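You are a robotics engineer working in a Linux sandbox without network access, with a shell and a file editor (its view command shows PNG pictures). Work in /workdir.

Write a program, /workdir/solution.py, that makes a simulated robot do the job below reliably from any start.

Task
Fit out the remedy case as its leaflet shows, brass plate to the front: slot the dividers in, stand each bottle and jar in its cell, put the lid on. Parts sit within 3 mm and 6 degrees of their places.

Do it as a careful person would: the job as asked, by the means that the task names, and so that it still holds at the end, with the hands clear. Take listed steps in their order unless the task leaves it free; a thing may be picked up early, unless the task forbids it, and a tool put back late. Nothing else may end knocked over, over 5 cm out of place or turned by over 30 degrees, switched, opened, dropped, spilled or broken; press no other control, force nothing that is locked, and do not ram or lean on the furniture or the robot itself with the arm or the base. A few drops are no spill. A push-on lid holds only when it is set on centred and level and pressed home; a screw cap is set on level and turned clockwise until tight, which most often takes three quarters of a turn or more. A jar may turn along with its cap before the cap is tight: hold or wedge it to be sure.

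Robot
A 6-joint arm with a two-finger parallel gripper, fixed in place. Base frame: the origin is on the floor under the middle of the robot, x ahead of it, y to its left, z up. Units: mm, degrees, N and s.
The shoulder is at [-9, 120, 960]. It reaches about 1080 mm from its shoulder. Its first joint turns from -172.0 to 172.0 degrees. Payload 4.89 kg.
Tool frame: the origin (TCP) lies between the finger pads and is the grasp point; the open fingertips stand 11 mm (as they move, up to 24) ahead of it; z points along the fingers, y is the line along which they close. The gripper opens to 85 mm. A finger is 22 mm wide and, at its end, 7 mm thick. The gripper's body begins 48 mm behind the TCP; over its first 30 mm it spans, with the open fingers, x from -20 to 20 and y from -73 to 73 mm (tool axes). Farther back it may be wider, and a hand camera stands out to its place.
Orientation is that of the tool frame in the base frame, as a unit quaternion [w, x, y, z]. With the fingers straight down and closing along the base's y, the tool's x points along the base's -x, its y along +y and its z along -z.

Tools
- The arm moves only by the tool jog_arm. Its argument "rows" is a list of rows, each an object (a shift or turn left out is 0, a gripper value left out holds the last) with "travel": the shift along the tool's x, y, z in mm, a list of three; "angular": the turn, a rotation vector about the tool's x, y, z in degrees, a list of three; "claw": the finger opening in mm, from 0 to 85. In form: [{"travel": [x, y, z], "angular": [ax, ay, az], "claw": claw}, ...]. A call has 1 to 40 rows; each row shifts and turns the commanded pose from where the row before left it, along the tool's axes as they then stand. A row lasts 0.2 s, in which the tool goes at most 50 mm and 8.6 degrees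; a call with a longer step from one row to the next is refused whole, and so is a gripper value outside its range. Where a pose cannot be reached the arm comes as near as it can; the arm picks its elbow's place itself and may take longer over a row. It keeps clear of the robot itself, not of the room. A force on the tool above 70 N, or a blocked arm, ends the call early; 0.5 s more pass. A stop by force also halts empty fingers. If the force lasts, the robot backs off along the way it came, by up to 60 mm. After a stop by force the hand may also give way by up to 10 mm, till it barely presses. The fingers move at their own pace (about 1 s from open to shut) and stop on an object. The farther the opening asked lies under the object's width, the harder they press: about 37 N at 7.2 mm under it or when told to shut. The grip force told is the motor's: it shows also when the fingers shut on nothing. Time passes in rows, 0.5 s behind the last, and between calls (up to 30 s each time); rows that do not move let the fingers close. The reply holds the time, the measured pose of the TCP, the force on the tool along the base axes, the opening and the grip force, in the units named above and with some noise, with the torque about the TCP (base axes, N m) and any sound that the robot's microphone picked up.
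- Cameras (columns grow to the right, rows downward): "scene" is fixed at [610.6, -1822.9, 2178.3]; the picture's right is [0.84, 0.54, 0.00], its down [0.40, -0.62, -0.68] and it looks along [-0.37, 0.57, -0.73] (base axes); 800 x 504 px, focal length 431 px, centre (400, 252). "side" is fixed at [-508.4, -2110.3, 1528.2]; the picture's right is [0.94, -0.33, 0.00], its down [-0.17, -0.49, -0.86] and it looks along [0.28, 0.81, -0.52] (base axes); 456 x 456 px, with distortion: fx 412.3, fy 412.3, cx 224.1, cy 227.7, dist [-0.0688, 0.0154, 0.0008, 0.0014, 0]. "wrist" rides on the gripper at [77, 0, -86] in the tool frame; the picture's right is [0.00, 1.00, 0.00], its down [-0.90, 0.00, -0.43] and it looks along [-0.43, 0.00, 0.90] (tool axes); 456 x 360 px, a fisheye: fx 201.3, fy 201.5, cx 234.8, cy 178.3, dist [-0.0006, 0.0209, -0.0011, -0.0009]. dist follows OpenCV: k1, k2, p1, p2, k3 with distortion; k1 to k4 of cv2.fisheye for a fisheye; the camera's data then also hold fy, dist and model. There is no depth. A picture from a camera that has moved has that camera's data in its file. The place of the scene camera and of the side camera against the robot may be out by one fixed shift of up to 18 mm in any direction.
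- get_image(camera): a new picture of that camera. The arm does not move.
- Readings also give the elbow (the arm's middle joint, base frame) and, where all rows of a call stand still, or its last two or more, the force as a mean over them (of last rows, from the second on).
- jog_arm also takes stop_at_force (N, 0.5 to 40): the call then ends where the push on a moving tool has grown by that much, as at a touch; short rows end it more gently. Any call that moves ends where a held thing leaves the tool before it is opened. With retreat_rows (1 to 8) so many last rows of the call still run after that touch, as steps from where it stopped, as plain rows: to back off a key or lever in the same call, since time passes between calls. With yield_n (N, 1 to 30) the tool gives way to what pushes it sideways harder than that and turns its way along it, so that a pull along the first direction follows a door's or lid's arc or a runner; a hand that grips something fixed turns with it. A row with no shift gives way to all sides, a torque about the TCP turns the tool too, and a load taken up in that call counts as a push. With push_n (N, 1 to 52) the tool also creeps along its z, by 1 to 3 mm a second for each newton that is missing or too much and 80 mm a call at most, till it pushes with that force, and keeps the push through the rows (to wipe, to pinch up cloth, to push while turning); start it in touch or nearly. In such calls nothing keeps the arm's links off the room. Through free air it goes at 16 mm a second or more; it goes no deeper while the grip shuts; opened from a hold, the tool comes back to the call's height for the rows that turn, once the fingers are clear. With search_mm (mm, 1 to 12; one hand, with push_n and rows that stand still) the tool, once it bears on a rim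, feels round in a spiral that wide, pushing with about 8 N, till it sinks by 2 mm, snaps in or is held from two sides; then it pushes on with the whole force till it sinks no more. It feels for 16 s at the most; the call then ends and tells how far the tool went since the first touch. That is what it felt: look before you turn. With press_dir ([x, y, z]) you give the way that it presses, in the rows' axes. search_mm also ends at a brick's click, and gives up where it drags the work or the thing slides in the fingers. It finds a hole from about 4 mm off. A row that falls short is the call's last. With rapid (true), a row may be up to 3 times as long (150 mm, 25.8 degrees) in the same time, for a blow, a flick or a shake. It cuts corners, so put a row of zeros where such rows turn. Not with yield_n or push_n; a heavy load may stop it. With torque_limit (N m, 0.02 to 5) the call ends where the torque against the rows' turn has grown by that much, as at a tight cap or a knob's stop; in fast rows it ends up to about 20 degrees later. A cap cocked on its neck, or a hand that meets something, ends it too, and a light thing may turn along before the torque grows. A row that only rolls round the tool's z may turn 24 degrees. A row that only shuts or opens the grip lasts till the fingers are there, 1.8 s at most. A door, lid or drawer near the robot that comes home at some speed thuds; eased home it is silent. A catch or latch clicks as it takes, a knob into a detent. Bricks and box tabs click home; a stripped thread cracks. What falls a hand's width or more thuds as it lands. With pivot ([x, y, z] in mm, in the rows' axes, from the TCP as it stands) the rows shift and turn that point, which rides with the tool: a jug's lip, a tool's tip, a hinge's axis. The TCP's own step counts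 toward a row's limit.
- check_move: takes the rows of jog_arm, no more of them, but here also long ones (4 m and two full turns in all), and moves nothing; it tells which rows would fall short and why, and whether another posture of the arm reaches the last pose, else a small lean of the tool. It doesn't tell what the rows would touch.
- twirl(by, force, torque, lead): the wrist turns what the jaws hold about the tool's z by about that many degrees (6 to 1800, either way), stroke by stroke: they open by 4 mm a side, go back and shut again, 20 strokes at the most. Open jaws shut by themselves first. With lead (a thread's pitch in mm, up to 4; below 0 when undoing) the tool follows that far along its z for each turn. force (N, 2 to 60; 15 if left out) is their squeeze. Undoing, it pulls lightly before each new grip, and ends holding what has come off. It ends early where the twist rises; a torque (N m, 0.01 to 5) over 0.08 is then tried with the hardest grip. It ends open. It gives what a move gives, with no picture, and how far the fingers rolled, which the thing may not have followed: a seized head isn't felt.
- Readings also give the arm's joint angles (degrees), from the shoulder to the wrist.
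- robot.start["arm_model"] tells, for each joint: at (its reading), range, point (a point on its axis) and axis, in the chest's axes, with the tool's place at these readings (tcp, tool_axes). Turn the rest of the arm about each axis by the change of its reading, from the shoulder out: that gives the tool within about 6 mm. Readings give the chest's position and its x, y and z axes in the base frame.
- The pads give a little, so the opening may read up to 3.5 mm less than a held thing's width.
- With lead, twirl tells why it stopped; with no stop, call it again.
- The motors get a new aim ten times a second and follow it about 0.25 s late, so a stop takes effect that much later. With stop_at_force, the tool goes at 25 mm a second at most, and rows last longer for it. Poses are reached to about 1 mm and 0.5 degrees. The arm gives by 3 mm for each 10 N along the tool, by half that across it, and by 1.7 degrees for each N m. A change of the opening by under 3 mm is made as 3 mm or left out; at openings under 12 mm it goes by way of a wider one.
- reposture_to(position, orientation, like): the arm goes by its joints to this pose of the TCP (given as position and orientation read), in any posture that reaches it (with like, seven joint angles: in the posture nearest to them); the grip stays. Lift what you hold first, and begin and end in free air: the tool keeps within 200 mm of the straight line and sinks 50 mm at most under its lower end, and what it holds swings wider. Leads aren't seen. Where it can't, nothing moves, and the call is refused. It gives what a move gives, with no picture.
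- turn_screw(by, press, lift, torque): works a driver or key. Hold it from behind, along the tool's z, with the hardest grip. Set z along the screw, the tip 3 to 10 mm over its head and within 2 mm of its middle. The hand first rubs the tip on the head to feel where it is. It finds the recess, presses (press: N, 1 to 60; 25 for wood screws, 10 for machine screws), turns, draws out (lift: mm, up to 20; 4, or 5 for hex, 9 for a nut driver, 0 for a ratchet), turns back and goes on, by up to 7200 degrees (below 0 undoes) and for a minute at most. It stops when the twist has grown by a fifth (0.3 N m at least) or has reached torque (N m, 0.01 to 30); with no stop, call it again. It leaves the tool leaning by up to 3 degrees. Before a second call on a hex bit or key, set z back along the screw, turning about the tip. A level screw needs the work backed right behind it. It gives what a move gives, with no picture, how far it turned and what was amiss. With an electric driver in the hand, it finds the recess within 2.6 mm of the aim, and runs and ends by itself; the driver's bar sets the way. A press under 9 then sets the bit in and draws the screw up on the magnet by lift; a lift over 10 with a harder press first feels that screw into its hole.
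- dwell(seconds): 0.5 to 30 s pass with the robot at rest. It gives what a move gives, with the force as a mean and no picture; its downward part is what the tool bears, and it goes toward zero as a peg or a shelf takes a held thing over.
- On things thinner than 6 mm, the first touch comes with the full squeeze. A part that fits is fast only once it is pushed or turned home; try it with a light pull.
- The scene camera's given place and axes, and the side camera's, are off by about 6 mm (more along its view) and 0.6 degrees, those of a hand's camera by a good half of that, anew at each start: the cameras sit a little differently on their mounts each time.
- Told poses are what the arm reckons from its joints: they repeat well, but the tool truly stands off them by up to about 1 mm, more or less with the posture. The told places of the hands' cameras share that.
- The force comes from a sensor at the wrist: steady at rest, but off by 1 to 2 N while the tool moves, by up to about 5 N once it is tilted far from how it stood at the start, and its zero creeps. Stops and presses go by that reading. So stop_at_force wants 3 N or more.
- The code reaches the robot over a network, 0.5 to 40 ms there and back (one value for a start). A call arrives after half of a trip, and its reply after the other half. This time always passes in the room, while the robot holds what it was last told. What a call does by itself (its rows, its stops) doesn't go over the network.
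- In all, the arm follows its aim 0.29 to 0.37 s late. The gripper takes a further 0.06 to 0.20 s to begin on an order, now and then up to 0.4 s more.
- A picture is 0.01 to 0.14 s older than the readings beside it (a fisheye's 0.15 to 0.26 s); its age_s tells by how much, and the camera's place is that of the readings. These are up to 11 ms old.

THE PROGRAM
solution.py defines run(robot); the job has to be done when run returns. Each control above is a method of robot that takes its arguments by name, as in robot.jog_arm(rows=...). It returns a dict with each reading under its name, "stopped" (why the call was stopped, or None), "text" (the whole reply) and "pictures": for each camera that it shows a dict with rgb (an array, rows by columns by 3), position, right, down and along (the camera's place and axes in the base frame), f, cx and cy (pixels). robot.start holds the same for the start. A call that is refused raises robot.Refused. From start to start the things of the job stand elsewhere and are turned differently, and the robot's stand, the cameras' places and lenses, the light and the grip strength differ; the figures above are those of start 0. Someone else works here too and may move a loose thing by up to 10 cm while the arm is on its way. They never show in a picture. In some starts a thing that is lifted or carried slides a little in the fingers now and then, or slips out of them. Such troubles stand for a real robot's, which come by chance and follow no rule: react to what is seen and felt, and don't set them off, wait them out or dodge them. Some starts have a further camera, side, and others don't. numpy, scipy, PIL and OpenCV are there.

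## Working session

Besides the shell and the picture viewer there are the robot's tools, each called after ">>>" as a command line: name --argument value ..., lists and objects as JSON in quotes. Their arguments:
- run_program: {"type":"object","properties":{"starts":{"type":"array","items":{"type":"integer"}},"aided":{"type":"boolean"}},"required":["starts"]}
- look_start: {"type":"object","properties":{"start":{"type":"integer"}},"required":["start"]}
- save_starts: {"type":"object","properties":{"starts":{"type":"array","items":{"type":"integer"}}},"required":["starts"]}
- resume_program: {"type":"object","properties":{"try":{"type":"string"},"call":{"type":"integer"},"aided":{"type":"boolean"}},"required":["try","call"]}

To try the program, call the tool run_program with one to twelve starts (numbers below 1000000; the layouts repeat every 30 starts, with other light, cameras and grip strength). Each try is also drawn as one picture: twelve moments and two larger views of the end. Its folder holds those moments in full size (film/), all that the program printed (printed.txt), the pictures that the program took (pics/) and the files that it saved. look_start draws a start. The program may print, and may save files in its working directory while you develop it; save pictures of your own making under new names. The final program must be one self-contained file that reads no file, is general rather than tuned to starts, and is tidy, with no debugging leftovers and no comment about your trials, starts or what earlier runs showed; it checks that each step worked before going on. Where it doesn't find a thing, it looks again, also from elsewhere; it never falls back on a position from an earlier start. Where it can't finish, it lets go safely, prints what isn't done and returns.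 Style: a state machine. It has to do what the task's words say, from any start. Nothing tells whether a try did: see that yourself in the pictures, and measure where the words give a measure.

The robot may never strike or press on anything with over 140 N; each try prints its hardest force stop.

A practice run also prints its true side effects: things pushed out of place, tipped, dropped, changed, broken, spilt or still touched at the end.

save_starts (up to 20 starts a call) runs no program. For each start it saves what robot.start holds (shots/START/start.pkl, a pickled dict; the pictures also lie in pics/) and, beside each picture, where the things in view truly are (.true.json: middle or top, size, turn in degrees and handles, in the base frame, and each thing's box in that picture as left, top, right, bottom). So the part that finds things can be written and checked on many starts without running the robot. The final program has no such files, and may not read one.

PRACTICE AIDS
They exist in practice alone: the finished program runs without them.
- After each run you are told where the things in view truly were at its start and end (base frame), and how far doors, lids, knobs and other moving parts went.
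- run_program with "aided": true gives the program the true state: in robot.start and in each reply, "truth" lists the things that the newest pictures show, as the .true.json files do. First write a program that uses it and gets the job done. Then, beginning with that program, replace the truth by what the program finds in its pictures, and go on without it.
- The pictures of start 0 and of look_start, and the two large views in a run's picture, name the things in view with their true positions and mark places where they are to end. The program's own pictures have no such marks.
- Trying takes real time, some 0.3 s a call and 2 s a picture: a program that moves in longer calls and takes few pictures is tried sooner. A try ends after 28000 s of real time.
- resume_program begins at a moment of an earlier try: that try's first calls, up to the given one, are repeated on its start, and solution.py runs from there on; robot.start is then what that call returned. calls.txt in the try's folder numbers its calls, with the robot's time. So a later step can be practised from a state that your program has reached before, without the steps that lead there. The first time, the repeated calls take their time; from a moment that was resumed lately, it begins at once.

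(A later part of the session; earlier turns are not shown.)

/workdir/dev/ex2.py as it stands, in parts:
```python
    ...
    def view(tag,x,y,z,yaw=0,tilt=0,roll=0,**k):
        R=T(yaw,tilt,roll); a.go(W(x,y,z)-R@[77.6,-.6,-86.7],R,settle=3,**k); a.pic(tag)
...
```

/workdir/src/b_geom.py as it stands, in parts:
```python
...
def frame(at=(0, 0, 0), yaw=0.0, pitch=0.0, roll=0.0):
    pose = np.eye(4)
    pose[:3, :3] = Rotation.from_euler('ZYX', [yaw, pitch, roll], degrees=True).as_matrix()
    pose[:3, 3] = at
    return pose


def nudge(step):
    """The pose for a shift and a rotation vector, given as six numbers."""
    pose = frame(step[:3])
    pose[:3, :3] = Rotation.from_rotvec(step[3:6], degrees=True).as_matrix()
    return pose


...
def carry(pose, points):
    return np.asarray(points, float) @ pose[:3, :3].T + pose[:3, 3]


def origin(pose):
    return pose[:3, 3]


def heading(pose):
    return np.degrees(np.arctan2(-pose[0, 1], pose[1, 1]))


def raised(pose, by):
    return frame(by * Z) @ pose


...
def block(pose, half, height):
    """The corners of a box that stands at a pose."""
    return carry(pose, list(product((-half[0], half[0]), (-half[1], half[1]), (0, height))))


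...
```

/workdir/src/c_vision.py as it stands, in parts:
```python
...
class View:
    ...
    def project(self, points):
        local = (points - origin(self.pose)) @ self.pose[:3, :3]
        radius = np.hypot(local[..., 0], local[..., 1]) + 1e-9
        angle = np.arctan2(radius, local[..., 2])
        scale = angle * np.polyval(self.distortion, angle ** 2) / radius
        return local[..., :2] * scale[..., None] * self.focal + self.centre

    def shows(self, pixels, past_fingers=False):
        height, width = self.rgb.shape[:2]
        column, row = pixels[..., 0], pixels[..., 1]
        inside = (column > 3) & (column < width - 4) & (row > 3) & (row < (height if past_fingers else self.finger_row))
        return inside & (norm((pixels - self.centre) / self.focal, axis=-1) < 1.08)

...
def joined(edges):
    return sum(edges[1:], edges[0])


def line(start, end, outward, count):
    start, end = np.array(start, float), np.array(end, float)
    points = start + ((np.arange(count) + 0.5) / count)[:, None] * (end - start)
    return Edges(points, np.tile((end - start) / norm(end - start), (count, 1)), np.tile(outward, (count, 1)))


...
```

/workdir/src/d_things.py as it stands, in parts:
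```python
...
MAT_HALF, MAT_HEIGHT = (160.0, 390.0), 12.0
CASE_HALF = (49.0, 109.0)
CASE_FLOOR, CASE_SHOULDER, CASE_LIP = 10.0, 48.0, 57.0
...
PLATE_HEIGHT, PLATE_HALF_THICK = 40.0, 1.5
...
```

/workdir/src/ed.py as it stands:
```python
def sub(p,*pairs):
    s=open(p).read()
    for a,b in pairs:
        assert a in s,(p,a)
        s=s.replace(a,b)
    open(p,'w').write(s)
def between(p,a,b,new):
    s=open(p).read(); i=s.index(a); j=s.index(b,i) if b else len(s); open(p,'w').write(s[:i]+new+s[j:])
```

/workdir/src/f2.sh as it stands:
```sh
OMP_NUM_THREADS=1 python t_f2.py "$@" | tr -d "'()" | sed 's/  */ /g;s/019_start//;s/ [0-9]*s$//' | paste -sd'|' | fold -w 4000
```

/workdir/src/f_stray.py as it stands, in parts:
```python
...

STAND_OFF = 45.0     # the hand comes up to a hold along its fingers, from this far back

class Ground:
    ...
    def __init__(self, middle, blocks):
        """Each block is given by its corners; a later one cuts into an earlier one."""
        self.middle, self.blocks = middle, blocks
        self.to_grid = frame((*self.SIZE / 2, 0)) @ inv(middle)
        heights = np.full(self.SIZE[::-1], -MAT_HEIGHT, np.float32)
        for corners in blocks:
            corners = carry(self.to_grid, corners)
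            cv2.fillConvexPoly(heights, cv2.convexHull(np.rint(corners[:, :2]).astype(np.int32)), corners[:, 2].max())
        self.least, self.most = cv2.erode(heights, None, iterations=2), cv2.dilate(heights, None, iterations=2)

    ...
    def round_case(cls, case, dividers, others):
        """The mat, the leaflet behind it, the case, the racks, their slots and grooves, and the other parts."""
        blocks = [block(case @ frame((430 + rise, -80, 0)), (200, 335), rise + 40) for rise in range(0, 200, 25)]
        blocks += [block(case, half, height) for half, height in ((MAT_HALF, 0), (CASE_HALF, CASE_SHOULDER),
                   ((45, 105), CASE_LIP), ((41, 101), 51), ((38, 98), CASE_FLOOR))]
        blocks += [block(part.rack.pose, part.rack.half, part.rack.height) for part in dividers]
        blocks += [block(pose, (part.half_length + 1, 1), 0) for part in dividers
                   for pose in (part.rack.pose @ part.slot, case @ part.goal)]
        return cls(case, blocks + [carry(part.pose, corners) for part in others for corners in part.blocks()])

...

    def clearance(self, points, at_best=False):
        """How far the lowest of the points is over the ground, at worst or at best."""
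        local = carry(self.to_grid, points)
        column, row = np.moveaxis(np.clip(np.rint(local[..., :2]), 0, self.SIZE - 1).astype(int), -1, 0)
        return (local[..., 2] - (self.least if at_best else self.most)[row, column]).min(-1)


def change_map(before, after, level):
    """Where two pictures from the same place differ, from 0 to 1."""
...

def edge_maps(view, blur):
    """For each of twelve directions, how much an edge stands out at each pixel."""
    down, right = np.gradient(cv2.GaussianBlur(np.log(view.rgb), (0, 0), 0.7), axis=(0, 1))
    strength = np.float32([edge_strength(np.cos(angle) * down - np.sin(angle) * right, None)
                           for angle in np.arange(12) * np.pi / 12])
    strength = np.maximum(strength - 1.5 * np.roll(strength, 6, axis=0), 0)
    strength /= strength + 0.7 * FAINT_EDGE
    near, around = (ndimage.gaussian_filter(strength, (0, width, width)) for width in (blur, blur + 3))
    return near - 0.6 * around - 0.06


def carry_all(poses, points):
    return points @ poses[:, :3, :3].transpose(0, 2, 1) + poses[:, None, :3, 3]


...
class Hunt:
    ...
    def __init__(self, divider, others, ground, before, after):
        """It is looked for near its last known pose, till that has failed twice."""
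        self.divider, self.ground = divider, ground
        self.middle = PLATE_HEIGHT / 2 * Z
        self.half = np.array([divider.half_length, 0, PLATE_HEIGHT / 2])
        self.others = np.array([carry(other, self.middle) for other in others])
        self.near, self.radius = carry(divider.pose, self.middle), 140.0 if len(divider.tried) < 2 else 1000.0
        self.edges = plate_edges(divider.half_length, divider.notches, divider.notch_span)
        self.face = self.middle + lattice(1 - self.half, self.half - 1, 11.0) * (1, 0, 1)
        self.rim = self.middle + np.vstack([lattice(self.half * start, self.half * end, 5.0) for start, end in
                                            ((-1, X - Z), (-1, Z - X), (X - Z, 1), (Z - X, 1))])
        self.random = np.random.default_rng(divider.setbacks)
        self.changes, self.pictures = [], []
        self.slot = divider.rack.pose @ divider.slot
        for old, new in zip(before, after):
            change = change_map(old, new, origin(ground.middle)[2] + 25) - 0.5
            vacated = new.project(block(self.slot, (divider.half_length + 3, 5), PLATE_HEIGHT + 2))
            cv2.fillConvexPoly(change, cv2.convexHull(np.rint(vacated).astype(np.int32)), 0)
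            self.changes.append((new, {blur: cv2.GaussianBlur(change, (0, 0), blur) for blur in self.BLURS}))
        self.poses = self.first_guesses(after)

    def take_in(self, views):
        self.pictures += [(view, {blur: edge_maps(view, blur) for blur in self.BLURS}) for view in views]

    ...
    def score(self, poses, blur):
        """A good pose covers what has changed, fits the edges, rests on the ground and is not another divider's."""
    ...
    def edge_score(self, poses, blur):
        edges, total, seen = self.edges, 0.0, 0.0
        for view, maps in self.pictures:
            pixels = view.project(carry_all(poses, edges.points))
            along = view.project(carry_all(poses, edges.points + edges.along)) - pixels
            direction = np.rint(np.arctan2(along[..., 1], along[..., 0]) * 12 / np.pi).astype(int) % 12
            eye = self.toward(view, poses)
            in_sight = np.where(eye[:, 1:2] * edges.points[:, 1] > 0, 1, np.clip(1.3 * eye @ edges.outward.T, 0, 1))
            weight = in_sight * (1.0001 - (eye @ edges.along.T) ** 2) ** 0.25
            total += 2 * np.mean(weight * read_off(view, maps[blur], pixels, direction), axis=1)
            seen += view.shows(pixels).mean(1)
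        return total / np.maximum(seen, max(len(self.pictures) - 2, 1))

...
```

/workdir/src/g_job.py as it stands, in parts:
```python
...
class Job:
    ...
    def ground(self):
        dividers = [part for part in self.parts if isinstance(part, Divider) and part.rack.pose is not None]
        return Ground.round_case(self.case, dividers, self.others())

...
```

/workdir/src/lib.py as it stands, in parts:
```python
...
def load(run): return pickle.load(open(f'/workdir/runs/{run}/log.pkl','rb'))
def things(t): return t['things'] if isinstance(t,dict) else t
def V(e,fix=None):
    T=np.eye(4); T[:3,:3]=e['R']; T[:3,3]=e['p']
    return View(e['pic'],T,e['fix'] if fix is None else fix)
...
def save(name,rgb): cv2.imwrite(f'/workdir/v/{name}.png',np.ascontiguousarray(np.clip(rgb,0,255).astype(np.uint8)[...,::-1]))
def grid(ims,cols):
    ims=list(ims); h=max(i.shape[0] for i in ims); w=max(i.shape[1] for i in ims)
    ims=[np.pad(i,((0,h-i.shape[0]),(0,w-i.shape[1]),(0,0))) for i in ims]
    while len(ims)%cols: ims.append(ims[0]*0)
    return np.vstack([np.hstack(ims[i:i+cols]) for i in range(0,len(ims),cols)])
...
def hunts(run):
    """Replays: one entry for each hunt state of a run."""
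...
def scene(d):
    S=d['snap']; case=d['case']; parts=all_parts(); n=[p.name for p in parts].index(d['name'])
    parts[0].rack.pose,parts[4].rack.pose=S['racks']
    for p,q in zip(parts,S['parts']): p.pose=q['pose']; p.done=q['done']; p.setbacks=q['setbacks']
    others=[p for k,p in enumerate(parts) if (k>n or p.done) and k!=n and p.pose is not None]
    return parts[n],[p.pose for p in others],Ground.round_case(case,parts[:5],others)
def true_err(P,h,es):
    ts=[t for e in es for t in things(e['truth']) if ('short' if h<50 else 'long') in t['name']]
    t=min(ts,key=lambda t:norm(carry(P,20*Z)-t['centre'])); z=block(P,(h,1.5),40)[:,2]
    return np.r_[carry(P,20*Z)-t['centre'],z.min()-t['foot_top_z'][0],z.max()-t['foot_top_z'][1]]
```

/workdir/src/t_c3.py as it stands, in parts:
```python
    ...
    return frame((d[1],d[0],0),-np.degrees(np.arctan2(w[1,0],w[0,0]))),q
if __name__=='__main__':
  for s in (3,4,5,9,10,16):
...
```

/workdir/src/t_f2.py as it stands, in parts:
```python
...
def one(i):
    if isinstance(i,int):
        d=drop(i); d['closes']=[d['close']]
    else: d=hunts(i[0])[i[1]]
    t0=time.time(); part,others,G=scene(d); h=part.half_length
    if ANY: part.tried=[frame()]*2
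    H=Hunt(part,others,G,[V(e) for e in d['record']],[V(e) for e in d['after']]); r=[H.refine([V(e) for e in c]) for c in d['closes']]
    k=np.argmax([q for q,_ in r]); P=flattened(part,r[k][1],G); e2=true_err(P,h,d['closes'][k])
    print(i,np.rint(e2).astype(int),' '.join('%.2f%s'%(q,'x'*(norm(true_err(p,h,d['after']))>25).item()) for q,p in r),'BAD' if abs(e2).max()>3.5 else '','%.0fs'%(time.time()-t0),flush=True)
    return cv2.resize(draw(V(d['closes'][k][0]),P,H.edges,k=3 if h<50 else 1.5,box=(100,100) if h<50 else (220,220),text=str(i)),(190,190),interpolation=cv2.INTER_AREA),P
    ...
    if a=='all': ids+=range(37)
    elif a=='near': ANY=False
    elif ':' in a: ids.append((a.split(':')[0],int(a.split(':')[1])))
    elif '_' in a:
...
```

```bash
cd /workdir/src; cat > t_board.py <<'E'
exec(open('lib.py').read())
import sys
for run in sys.argv[1:]:
    L=load(run); last=None
    for i,e in enumerate(L):
        for t in things(e['truth'] or []):
            if 'board' in t['name']:
                c=np.array(t['centre'])
                if last is None or norm(c-last)>0.9: print(run,i,e['tag'],c,t.get('turn'),t.get('yaw')); last=c
E
python t_board.py 021_start99 021_start106; grep -n -E "^(fetch|drag|hunt|put_down)|plan|touch|  ! (tr|Tr|Mi)|refine" ../runs/021_start99/dev.txt | sed 's/  */ /g' | cut -c1-150 | head -60
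```

```text
4: ! Trouble t 28.6 in survey from pick out of reach, approached as far as the arm can
5: ! trouble out of reach, approached as far as the arm can
14: ! trouble harness
16:hunt short divider 1 t 75.5
17: refine #23 0.37 true [-0. -0.3 0.7] tilt 90
18: refine #27 0.38 true [-0.5 0.1 0.2] tilt 90
20:fetch short divider 1 t 106.9
21: plan w 81.0 85.0 at [-0. -2. 20.] cost 2.0 lean 0 0 twist 102 4 to [-100. -40. 8.] up 0.0
22: touch 4.0 short of aim [0.6 0.3 6.1] F [-0.4 0.7 1.2]
24:put_down short divider 1 t 131.5
25: touch 4.0 short of aim [ 0.1 -0.6 5.3] F [0.3 0.2 0.5]
29:hunt short divider 1 t 154.3
30: refine #37 0.40 true [ 0.1 0.1 -0.3] tilt 90
32:fetch short divider 1 t 174.4
33: plan w 81.0 85.0 at [ 0. 3. 11.] cost 3.9 lean 30 60 twist 30 135 to [-100. 0. 20.] up 1.0
34: touch 4.0 short of aim [-3.3 1. 6. ] F [-0.2 -1. 1.1]
36:put_down short divider 1 t 198.8
37: touch 4.0 short of aim [-0. 0.1 12.8] F [ 0.6 -0.3 1.5]
41:hunt short divider 1 t 225.9
42: refine #47 0.38 true [0.9 0.7 0.2] tilt 0
44:fetch short divider 1 t 246.5
45: plan w 3.2 20.0 at [ 0. 0. 16.] cost 0.0 lean 1 0 twist 37 4 to [-100. -40. 20.] up 1.0
48: touch 4.0 short of aim [-1.1 0.4 11.4] F [-0.1 0. 1.2]
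51: touch 5.0 short of aim [-0.7 0.2 11.9] F [0.1 0.1 1.1]
64: ! trouble harness
66:hunt short divider 2 t 333.7
67: refine #62 0.25 true [-1.3 9.9 22.6] tilt 0
69:fetch short divider 2 t 352.8
70: plan w 81.0 85.0 at [-0. -2. 20.] cost 2.0 lean 0 0 twist 110 4 to [-100. -40. 8.] up 0.0
71: touch 4.0 short of aim [-0.3 0.1 7.1] F [-0.4 0.4 1.6]
72: ! trouble the fingers shut to 72 mm
74:hunt short divider 2 t 379.1
75: refine #70 0.23 true [34.3 -0.9 35.1] tilt 90
77:fetch short divider 2 t 399.4
78: plan w 40.0 52.0 at [-10. -2. 20.] cost 0.2 lean 0 0 twist 69 127 to [-100. 0. 8.] up 0.0
79: touch 4.0 short of aim [0.3 0.4 7.3] F [0.4 0.5 1.6]
80: ! trouble the fingers shut to 31 mm
84:hunt short divider 2 t 442.1
85: refine #84 0.27 true [ 11.1 -10. -22.4] tilt 0
87:fetch short divider 2 t 463.4
88: plan w 81.0 85.0 at [ 0. 3. 11.] cost 3.9 lean 30 60 twist 75 134 to [-100. 0. 20.] up 1.0
89: touch 4.0 short of aim [-0.4 -3.3 7.1] F [-0.1 -0.4 1.6]
90: ! trouble the fingers shut to 73 mm
92:hunt short divider 2 t 487.9
93: refine #92 0.21 true [ -6.3 11.7 -14.7] tilt 0
95:fetch short divider 2 t 508.1
96: plan w 81.0 85.0 at [-0. -1. 20.] cost 2.5 lean 17 15 twist 70 16 to [-100. -40. 8.] up 0.0
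97: ! trouble the fingers shut to 72 mm
99:hunt short divider 2 t 537.3
100: refine #100 0.33 true [ 7.2 -77.1 -25.8] tilt 90
101: refine #104 0.31 true [ -2.8 -78.8 -18.1] tilt 90
103:fetch short divider 2 t 570.2
104: plan w 3.2 20.0 at [-14. 0. 16.] cost 1.4 lean 28 0 twist 77 81 to [-100. 0. 20.] up -1.0
105: ! trouble the fingers shut to 0 mm
109:hunt short divider 2 t 611.4
110: refine #118 0.32 true [ 56.3 -47.2 38.5] tilt 0
111: refine #122 0.34 true [-104.1 47.9 -2.8] tilt 0
113:fetch short divider 2 t 644.4
114: plan w 81.0 85.0 at [ 0. 8. 11.] cost 3.7 lean 7 15 twist 13 16 to [-100. -40. 20.] up 1.0
115: touch 5.0 short of aim [0.8 1.4 9.3] F [0.6 0.2 0.9]
```

```bash
cd /workdir/src; cat > t_show.py <<'E'
exec(open('lib.py').read())
import sys
ims=[]
for a in sys.argv[1:]:
    run,k=a.split(':'); d=hunts(run)[int(k)]
    for e in d['closes'][0]:
        im=e['pic']['rgb'][20:200,135:335]; im=cv2.resize(im,None,fx=2,fy=2,interpolation=cv2.INTER_CUBIC).copy(); cv2.putText(im,a,(3,14),0,0.45,(255,255,0),1); ims.append(im)
save('a',grid(ims,4))
E
python t_show.py 021_start99:3 021_start99:4 021_start106:0; grep -c "^hunt" ../runs/021*/dev.txt; python - <<'E'
exec(open('/workdir/src/lib.py').read())
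L=load('021_start99'); print([t['name'] for t in things(L[10]['truth'])]); print(things(L[62]['truth'])[0])
E
```

```text
../runs/021_start100/dev.txt:22
../runs/021_start102/dev.txt:20
../runs/021_start105/dev.txt:7
../runs/021_start106/dev.txt:9
../runs/021_start94/dev.txt:11
../runs/021_start99/dev.txt:11
['short divider', 'short divider', 'short divider', 'short divider', 'long divider', 'hawthorn tincture bottle', 'valerian tincture bottle', 'arnica tincture bottle', 'thyme tincture bottle', 'yarrow tincture bottle', 'corked violet jar', 'corked marigold jar', 'corked sage jar', 'corked rose jar', 'corked linden jar', 'case lid']
{'name': 'short divider', 'centre': [942.0, 146.0, 775.0], 'size': [3.0, 81.0, 40.0], 'yaw': -105.0, 'tilt': 0, 'foot_top_z': [755.0, 795.0]}
```

View /workdir/v/a.png

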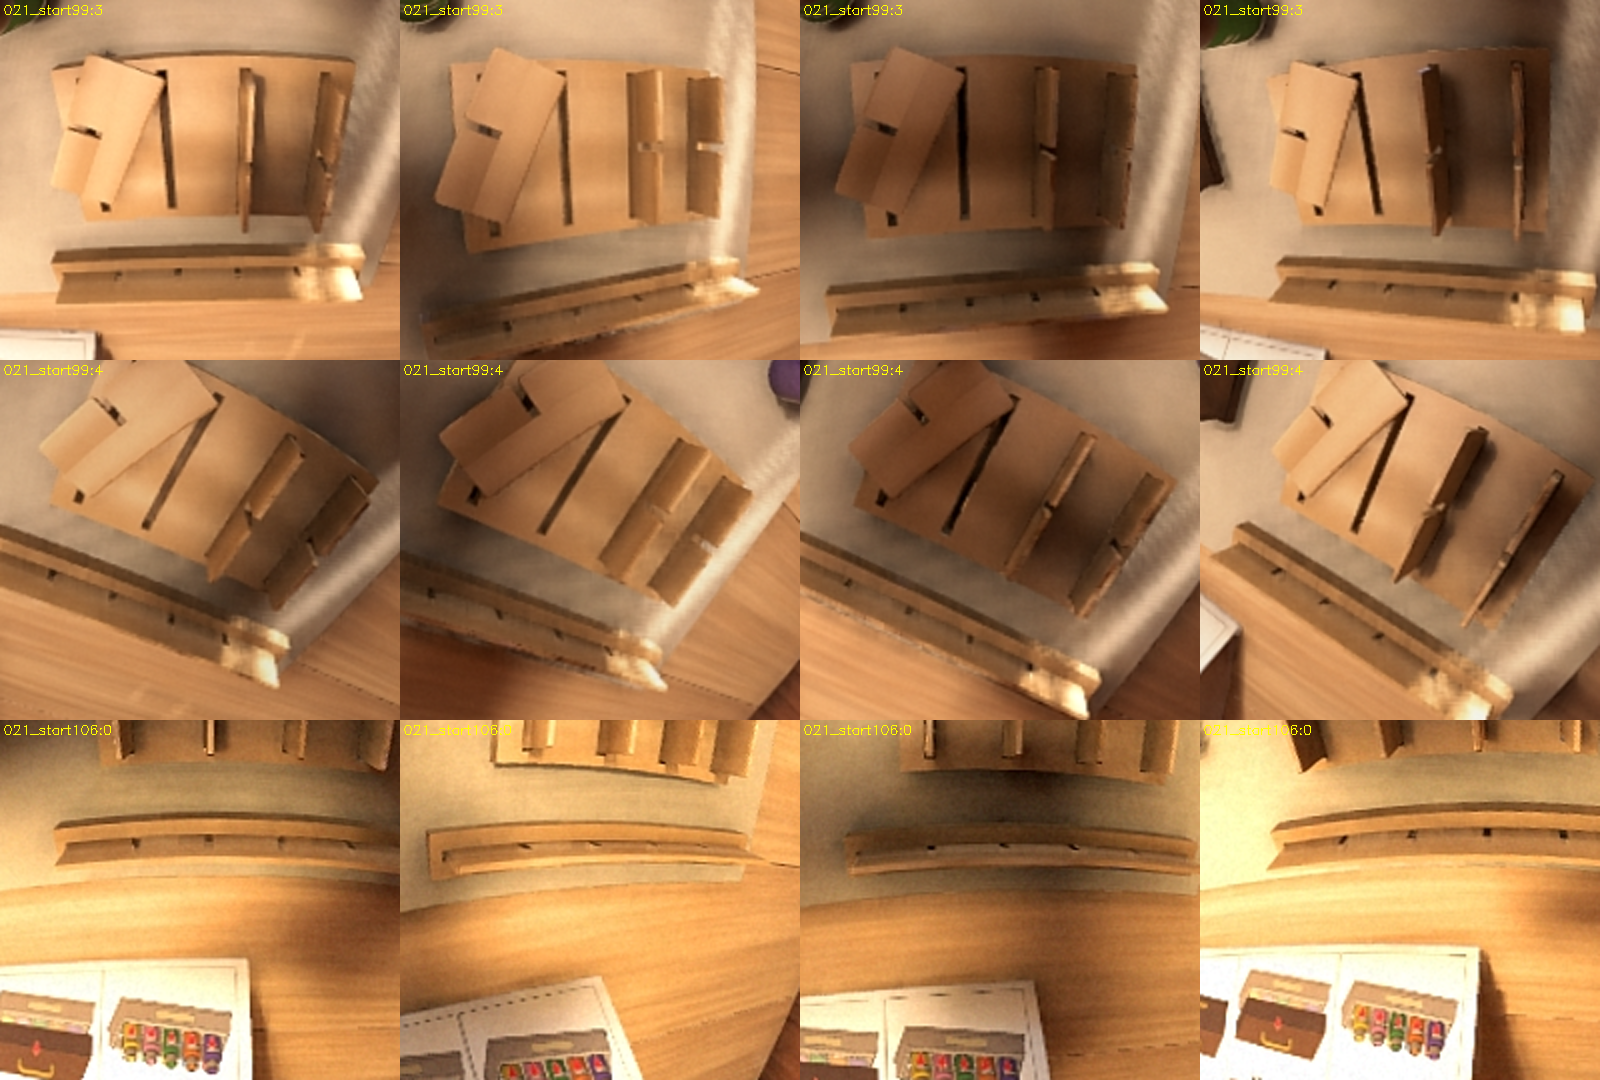

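```bash
cd /workdir/src; cat > t_list.py <<'E'
exec(open('lib.py').read())
import sys
def loose(d):
    """truth entry of the hunted divider, and the shift of the long divider since the record"""
    part,others,G=scene(d); key='short' if part.half_length<50 else 'long'
    seen={}
    for e in d['after']+sum(d['closes'],[]):
        for t in things(e['truth']):
            if key in t['name']: seen[tuple(t['centre'])]=t
    ts=[t for t in seen.values() if all(norm(carry(o,20*Z)-t['centre'])>9 or t['tilt']>8 for o in others)]
    return ts
if __name__=='__main__':
  for run in sorted(glob.glob('/workdir/runs/021*')):
    run=run.split('/')[-1]; last=None
    for k,d in enumerate(hunts(run)):
        ts=loose(d)
        s=' '.join('%s y%d t%d z%d-%d'%(np.rint(carry(inv(d['case']),t['centre'])).astype(int),t['yaw']-heading(d['case'])+90,t['tilt'],t['foot_top_z'][0]-752,t['foot_top_z'][1]-752) for t in ts[:2])
        if s!=last: print(run[4:],k,d['name'][:1]+d['name'][-1],s.replace('  ',' '),len(ts) if len(ts)>1 else '')
        last=s
E
python t_list.py
```

```text
start100 0 s1 [ 33 178 16] y-1 t90 z14-17 
start100 1 s1 [-100  1  2] y-84 t90 z0-3 
start100 2 s1 [-115  16  2] y112 t90 z0-3 
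start100 3 s1 [-100  1  20] y44 t0 z0-40 
start100 4 s2 [ 5 -4 51] y0 t90 z10-91 
start100 5 s3 [ 30 274 16] y-70 t90 z14-17 
start100 6 s3 [ 25 274 16] y-72 t90 z14-17 
start100 7 s3 [-103 -40  2] y-72 t90 z0-3 
start100 8 s3 [-117  16  2] y113 t90 z0-3 
start100 9 s3 [-100  -1  20] y135 t0 z0-40 
start100 10 s4 [ 29 212 34] y0 t0 z14-54 
start100 11 lr [177 250 -4] y0 t109 z-12-5 
start100 17 lr [178 249 -4] y0 t109 z-12-5 
start102 0 s1 [ 0 -5 12] y-83 t90 z10-13 
start102 1 s1 [-1 -5 12] y-82 t90 z10-13 
start102 2 s1 [ 0 -5 12] y-83 t90 z10-13 
start102 3 s1 [-1 -4 12] y-83 t90 z10-13 
start102 5 s1 [ 0 -4 12] y-83 t90 z10-13 
start102 9 s1 [-1 -4 12] y-83 t90 z10-13 
start102 10 s1 [ 0 -4 12] y-82 t90 z10-13 
start102 13 s1 [ 0 -4 12] y242 t90 z10-13 
start102 15 s1 [-80 -41  2] y-77 t90 z0-3 [ 0 -5 12] y242 t90 z10-13 2
start102 16 s1 [-80 -41  2] y-77 t90 z0-3 [ 0 -5 12] y-82 t90 z10-13 2
start102 17 s1 [-80 -41  2] y-77 t90 z0-3 [ 0 -4 12] y-82 t90 z10-13 2
start105 0 s1 [ 11 -52 50] y0 t90 z10-91 
start105 1 s1 [-100  1  20] y89 t180 z0-40 
start105 2 s1 [-103  0  2] y94 t90 z0-3 
start105 3 s1 [-98 -41  2] y95 t90 z0-3 
start105 4 s1 [-101  0  20] y44 t0 z0-40 
start105 5 s2 [ 31 241 16] y-78 t90 z14-17 
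start105 6 s2 [-100 -41  2] y-72 t90 z0-3 
start106 0 s1 [ 35 190 23] y0 t0 z3-43 
start106 1 s2 [ 22 200 16] y108 t90 z14-17 
start106 7 s2 [ 26 202 16] y108 t90 z14-17 
start94 0 s1 [-9 75 36] y0 t90 z10-64 
start94 1 s1 [-99 -1  1] y274 t90 z0-3 
start94 2 s1 [-99 -2 19] y224 t0 z0-40 
start94 3 s2 [ 1 -4 26] y89 t90 z10-44 
start94 4 s2 [-99 -40  1] y275 t90 z0-3 
start94 5 s2 [-98 -2 19] y224 t0 z0-40 
start94 6 s3 [ 41 270 28] y0 t8 z3-54 
start94 7 s4 [ 40 272 22] y0 t8 z3-43 
start94 9 s4 [ 39 271 22] y0 t2 z3-43 
start94 10 lr [ 4 -1 71] y0 t4 z49-96 
start99 0 s1 [ 30 138  2] y-65 t90 z0-3 
start99 1 s1 [-100 -39  2] y-72 t90 z0-3 
start99 2 s1 [-101  0  20] y224 t0 z0-40 
start99 3 s2 [ 21 197 16] y121 t90 z14-17 
start99 7 s2 [ 25 199 16] y120 t90 z14-17 
```

```bash
cd /workdir/src; cat > t_chg.py <<'E'
exec(open('lib.py').read())
import sys
ims=[]
for a in sys.argv[1:]:
    run,k=a.split(':'); d=hunts(run)[int(k)]; part,others,G=scene(d)
    for i in (2,3):
        o,n=V(d['record'][i]),V(d['after'][i]); c=change_map(o,n,777)
        x,y=np.rint(n.project(carry(part.rack.pose,10*Z))).astype(int); s=np.s_[max(y-60,0):y+60,x-90:x+90]
        for im in (n.rgb[s]-16,np.repeat(c[s][...,None]*255,3,2)): ims.append(cv2.resize(im,None,fx=2,fy=2))
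save('a',grid(ims,4))
E
python t_chg.py 021_start99:3 021_start106:1 021_start106:0 021_start100:0 021_start100:11
```

```text
(no output)
```

View /workdir/v/a.png

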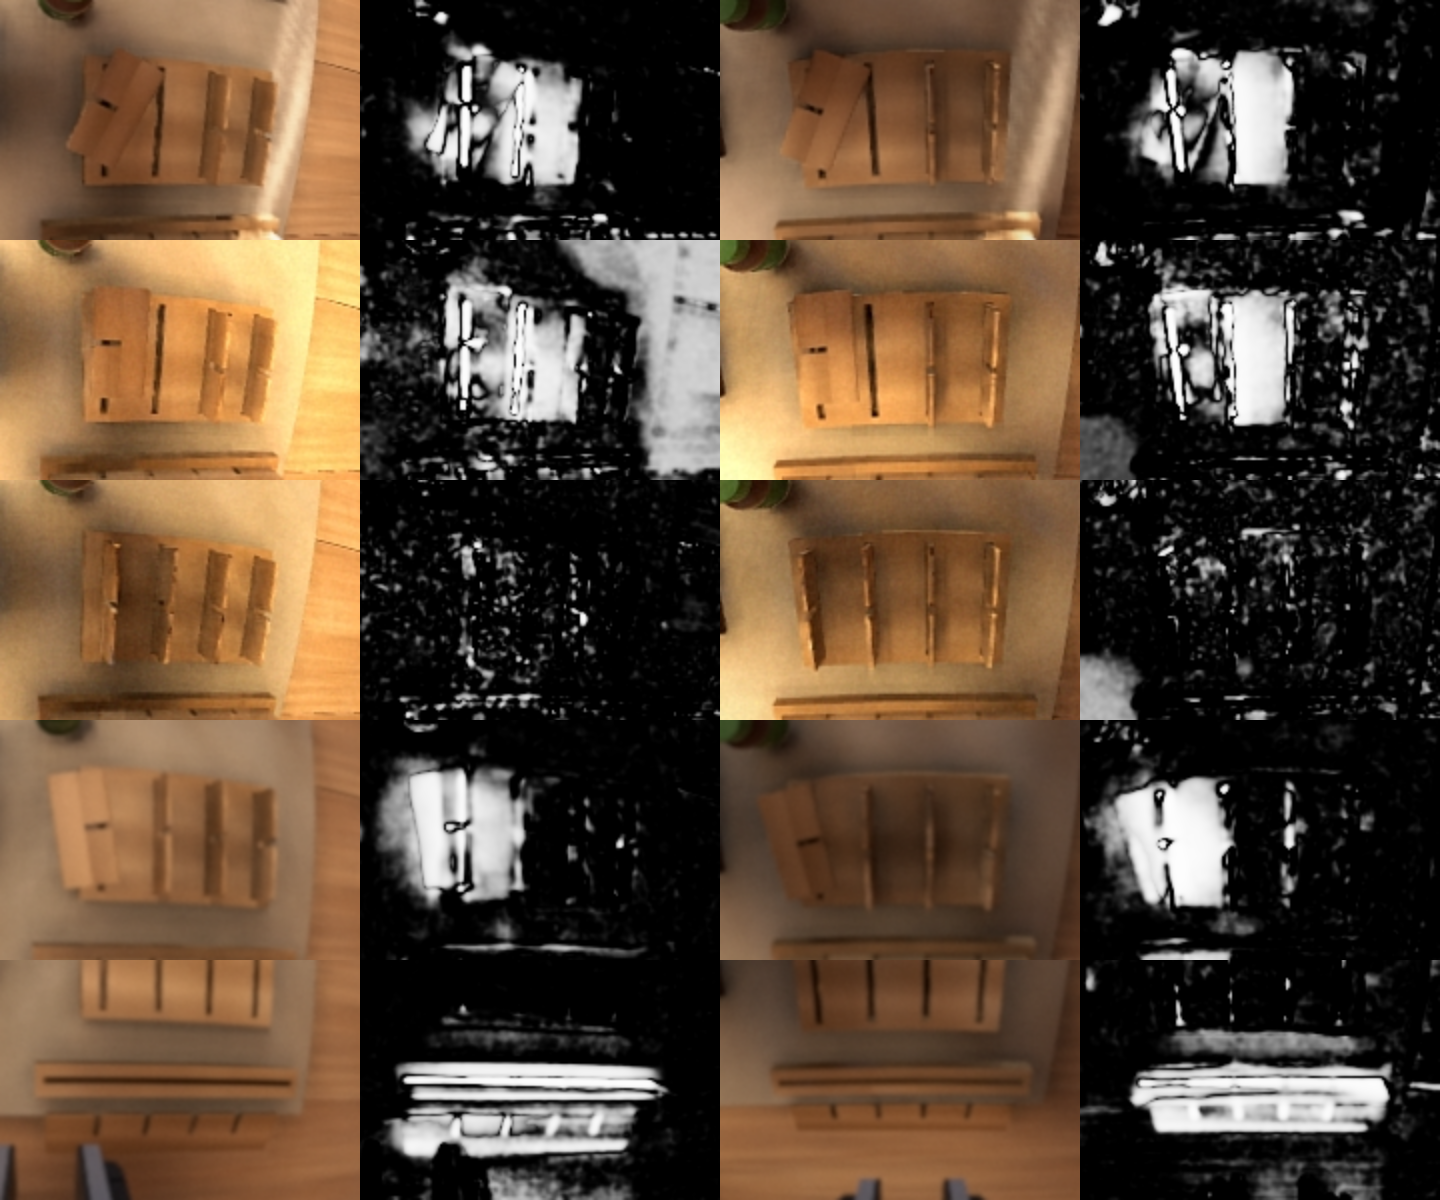

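```bash
cd /workdir/src; cp -r /workdir/src /workdir/bak5; python - <<'E'
from ed import *
sub('f_stray.py',
("""\"\"\"Each block is given by its corners; a later one cuts into an earlier one.\"\"\"""",
 """\"\"\"Each block is given by its corners, the last at the level that it sets: a later block may cut into an earlier.\"\"\""""),
("astype(np.int32)), corners[:, 2].max())","astype(np.int32)), corners[-1, 2])"),
("""        blocks = [block(case @ frame((430 + rise, -80, 0)), (200, 335), rise + 40) for rise in range(0, 200, 25)]
        blocks += [block(case, half, height) for half, height in ((MAT_HALF, 0), (CASE_HALF, CASE_SHOULDER),
                   ((45, 105), CASE_LIP), ((41, 101), 51), ((38, 98), CASE_FLOOR))]
        blocks += [block(part.rack.pose, part.rack.half, part.rack.height) for part in dividers]
        blocks += [block(pose, (part.half_length + 1, 1), 0) for part in dividers
                   for pose in (part.rack.pose @ part.slot, case @ part.goal)]
""","""        blocks = [block(case @ frame((430 + rise, -80, rise + 40)), (200, 335), 0) for rise in range(0, 200, 25)]
        blocks += [block(raised(case, start), half, end - start) for half, start, end in
                   ((MAT_HALF, -MAT_HEIGHT, 0), (CASE_HALF, 0, CASE_SHOULDER), ((45, 105), CASE_SHOULDER, CASE_LIP),
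                    ((41, 101), CASE_LIP, 51), ((38, 98), 51, CASE_FLOOR))]
        blocks += [block(rack.pose, rack.half, rack.height) for rack in {part.rack for part in dividers}]
        for part in dividers:
            depth, half = part.rack.height - origin(part.slot)[2], (part.half_length + 1, PLATE_HALF_THICK)
            blocks += [block(raised(part.rack.pose @ part.slot, depth), half, -depth), block(case @ part.goal, half, 0)]
"""),
("""    def clearance(self""","""    def edges(self):
        \"\"\"The edges of the blocks that are boxes.\"\"\"
        boxes = [corners for corners in self.blocks if np.ptp(corners[:, 2]) > 1]
        return joined([line(box[i], box[i + step], Z, int(norm(box[i] - box[i + step])))
                       for box, i, step in product(boxes, range(8), (1, 2, 4)) if not i & step])

    def clearance(self"""),
("""def edge_maps(view, blur):
    \"\"\"For each of twelve directions, how much an edge stands out at each pixel.\"\"\"
""","""def trace(view, poses, edges):
    \"\"\"For each pose, the pixels that edges fall on and which of twelve directions they run in.\"\"\"
    pixels = view.project(carry_all(poses, edges.points))
    along = view.project(carry_all(poses, edges.points + edges.along)) - pixels
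    return pixels, np.rint(np.arctan2(along[..., 1], along[..., 0]) * 12 / np.pi).astype(int) % 12


def edge_maps(view, blurs, known):
    \"\"\"For each blur and direction, how much an edge stands out at each pixel. The known edges count for little.\"\"\"
"""),
("""    near, around = (ndimage.gaussian_filter(strength, (0, width, width)) for width in (blur, blur + 3))
    return near - 0.6 * around - 0.06
""","""    pixels, direction = trace(view, np.eye(4)[None], known)
    shown, taken = view.shows(pixels), np.zeros_like(strength)
    taken[(direction[shown], *np.rint(pixels[shown]).astype(int).T[::-1])] = 1
    strength *= 1 - KN * ndimage.maximum_filter(taken, (KD, KW, KW), mode='wrap')

    def blurred(width):
        return ndimage.gaussian_filter(strength, (0, width, width))
    return {blur: blurred(blur) - 0.6 * blurred(blur + 3) - 0.06 for blur in blurs}
"""),
("{blur: edge_maps(view, blur) for blur in self.BLURS})","edge_maps(view, self.BLURS, self.ground.edges()))"),
("""            pixels = view.project(carry_all(poses, edges.points))
            along = view.project(carry_all(poses, edges.points + edges.along)) - pixels
            direction = np.rint(np.arctan2(along[..., 1], along[..., 0]) * 12 / np.pi).astype(int) % 12
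""","""            pixels, direction = trace(view, poses, edges)
"""),
("""            vacated = new.project(block(self.slot, (divider.half_length + 3, 5), PLATE_HEIGHT + 2))
            cv2.fillConvexPoly(change, cv2.convexHull(np.rint(vacated).astype(np.int32)), 0)
""","""            for corners in vacated:
                cv2.fillConvexPoly(change, cv2.convexHull(np.rint(new.project(corners)).astype(np.int32)), 0)
"""),
("""        for old, new in zip(before, after):
""","""        vacated = (block(self.slot, (divider.half_length + 3, 5), PLATE_HEIGHT + 2),
                   block(divider.rack.pose, divider.rack.half, divider.rack.height))
        for old, new in zip(before, after):
"""),
("STAND_OFF = 45.0","KN,KD,KW=0.6,3,5\nSTAND_OFF = 45.0"),
)
sub('t_f2.py',("    elif a=='near'","    elif '=' in a: exec(a)\n    elif a=='near'"),("ids.append((a.split(':')[0],int(a.split(':')[1])))","ids+=[(a.split(':')[0] if '_' in a else '021_start'+a.split(':')[0],int(k)) for k in a.split(':')[1].split(',')]"))
sub('f2.sh',("s/019_start//","s/0.._start//"))
E
echo 'near 100:0,5,6,10,11,12 102:0 105:5 106:0,1,2 99:3,4,5 94:7,8' > hard.txt; time bash f2.sh $(cat hard.txt)
```

```text
100, 0 [ 0 0 -2 -1 -1] 0.30|100, 5 [-1 -2 -2 -1 -1] 0.20|100, 6 [ 0 -1 -2 -1 -1] 0.17|100, 10 [ 1 0 -1 -1 0] 0.22 0.22|100, 11 [ 1 1 -2 -2 -3] 0.28 0.27|100, 12 [ 0 0 0 -1 0] 0.28 0.28|102, 0 [0 0 0 0 0] 0.59|105, 5 [ 0 -1 -1 -1 -1] 0.20|106, 0 [-1 2 0 0 1] 0.17 0.16|106, 1 [ 0 0 -1 -1 -1] 0.20|106, 2 [-1 0 -1 -1 -1] 0.20|99, 3 [-1 0 0 -3 5] 0.25 BAD|99, 4 [ 0 1 -1 -1 0] 0.25|99, 5 [ 0 0 -1 -1 0] 0.24|94, 7 [ 2 22 3 9 -3] 0.13 BAD|94, 8 [-10 1 27 10 43] 0.12x BAD
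real	1m7.852s
user	2m10.812s
sys	0m2.330s
```

```bash
cd /workdir/src; python - <<'E'
from ed import *
sub('t_f2.py',("    print(i,","""    P0=H.slot@[nudge(s) for s in H.random.normal(0,(1,.5,.5,5,1,.5),(300,6))]; ins=H.score(P0,H.FINE).max(); home=norm(true_err(H.slot,h,d['after']+d['closes'][0])[:3])<5
    print('s%.2f%s'%(ins,'H'*int(home)) if ins>0.05 or home else '',i,"""))
E
time bash f2.sh all 019_ $(cat hard.txt) | sed 's/\[[-0-2 ]*\]//g'
```

```text
 0 [ -7 -8 -5 9 -18] 0.14 BAD| 1 [ 10 -34 -1 0 0] 0.12x BAD| 2 [-2 11 2 7 -1] 0.26 BAD|s0.06 3  0.13|s0.08H 4  0.13| 5 [ 2 2 -1 0 -3] 0.12| 6 [ 0 44 -10 13 -35] 0.13x BAD|s0.09 7  0.18| 8  0.30|s0.05 9 [1 0 2 0 3] 0.29| 10 [ -4 -79 -8 11 -26] 0.18x BAD|s0.07 11 [-15 -96 8 12 3] 0.16x BAD|s0.13H 13  0.15|s0.10H 12  0.13| 14 [-23 1 -8 10 -27] 0.16x BAD|s0.08 15  0.18| 16 [ 50 307 -32 1 -65] 0.12x BAD|s0.14H 17 [15 -4 1 -1 2] 0.16 BAD| 18  0.39| 19 [ 3 -12 -8 11 -26] 0.11x BAD|s0.13H 20  0.15| 21 [-1 16 6 15 -2] 0.24 BAD| 22  0.29|s0.06 23 [ 3 -1 0 5 -3] 0.13 BAD| 24 [ 17 -39 -2 8 -13] 0.13x BAD| 25 [ 24 199 -20 6 -45] 0.15x BAD|s0.14H 27  0.19|s0.08 26 [-2 1 3 9 -1] 0.16 BAD|s0.13 28 [ -2 -11 2 8 -6] 0.19 BAD|s0.05 29 [147 284 -37 -3 -71] 0.11x BAD|s0.08 30  0.15| 31  0.25|s0.12 32  0.21|s0.09 34  0.19|s0.06 33 [ 69 284 -28 -1 -56] 0.12x BAD| 35  0.20|s0.07 36  0.39| 100, 0 [ -7 -6 -8 11 -26] 0.17x BAD| 100, 1 [ -6 -3 -8 11 -26] 0.16x BAD| 100, 2 [ -4 -15 13 11 14] 0.10x BAD| 100, 3 [ 0 -3 -1 0 0] 0.13| 100, 4 [ 0 3 22 2 44] 0.11x BAD| 101, 0  0.41| 100, 5  0.42 0.35| 101, 1  0.34| 101, 2  0.34| 101, 4  0.39| 101, 3  0.42 0.26| 101, 5 [ 18 -80 0 0 0] 0.20x BAD| 101, 6  0.48| 102, 0 [ 0 -4 -8 11 -26] 0.20x BAD|s0.05 101, 7 [ 52 275 -39 -37 -43] 0.10x BAD| 102, 1  0.31 0.35| 102, 2 [ 0 -11 11 10 13] 0.12 0.09 BAD| 103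, 0  0.24| 103, 1  0.16| 100, 0  0.30|s0.06 103, 2 [146 228 -58 -39 -77] 0.12x BAD| 100, 5  0.20| 100, 6  0.17| 100, 10  0.22 0.22| 100, 11 [ 1 1 -2 -2 -3] 0.28 0.27| 102, 0  0.59| 100, 12  0.28 0.28| 105, 5  0.20|s0.15H 106, 0  0.17 0.16| 106, 1  0.20| 106, 2  0.20| 99, 3 [-1 0 0 -3 5] 0.25 BAD| 99, 4  0.25| 99, 5  0.24| 94, 7 [ 2 22 3 9 -3] 0.13 BAD| 94, 8 [-10 1 27 10 43] 0.12x BAD
real	5m3.291s
user	9m45.451s
sys	0m10.571s
```

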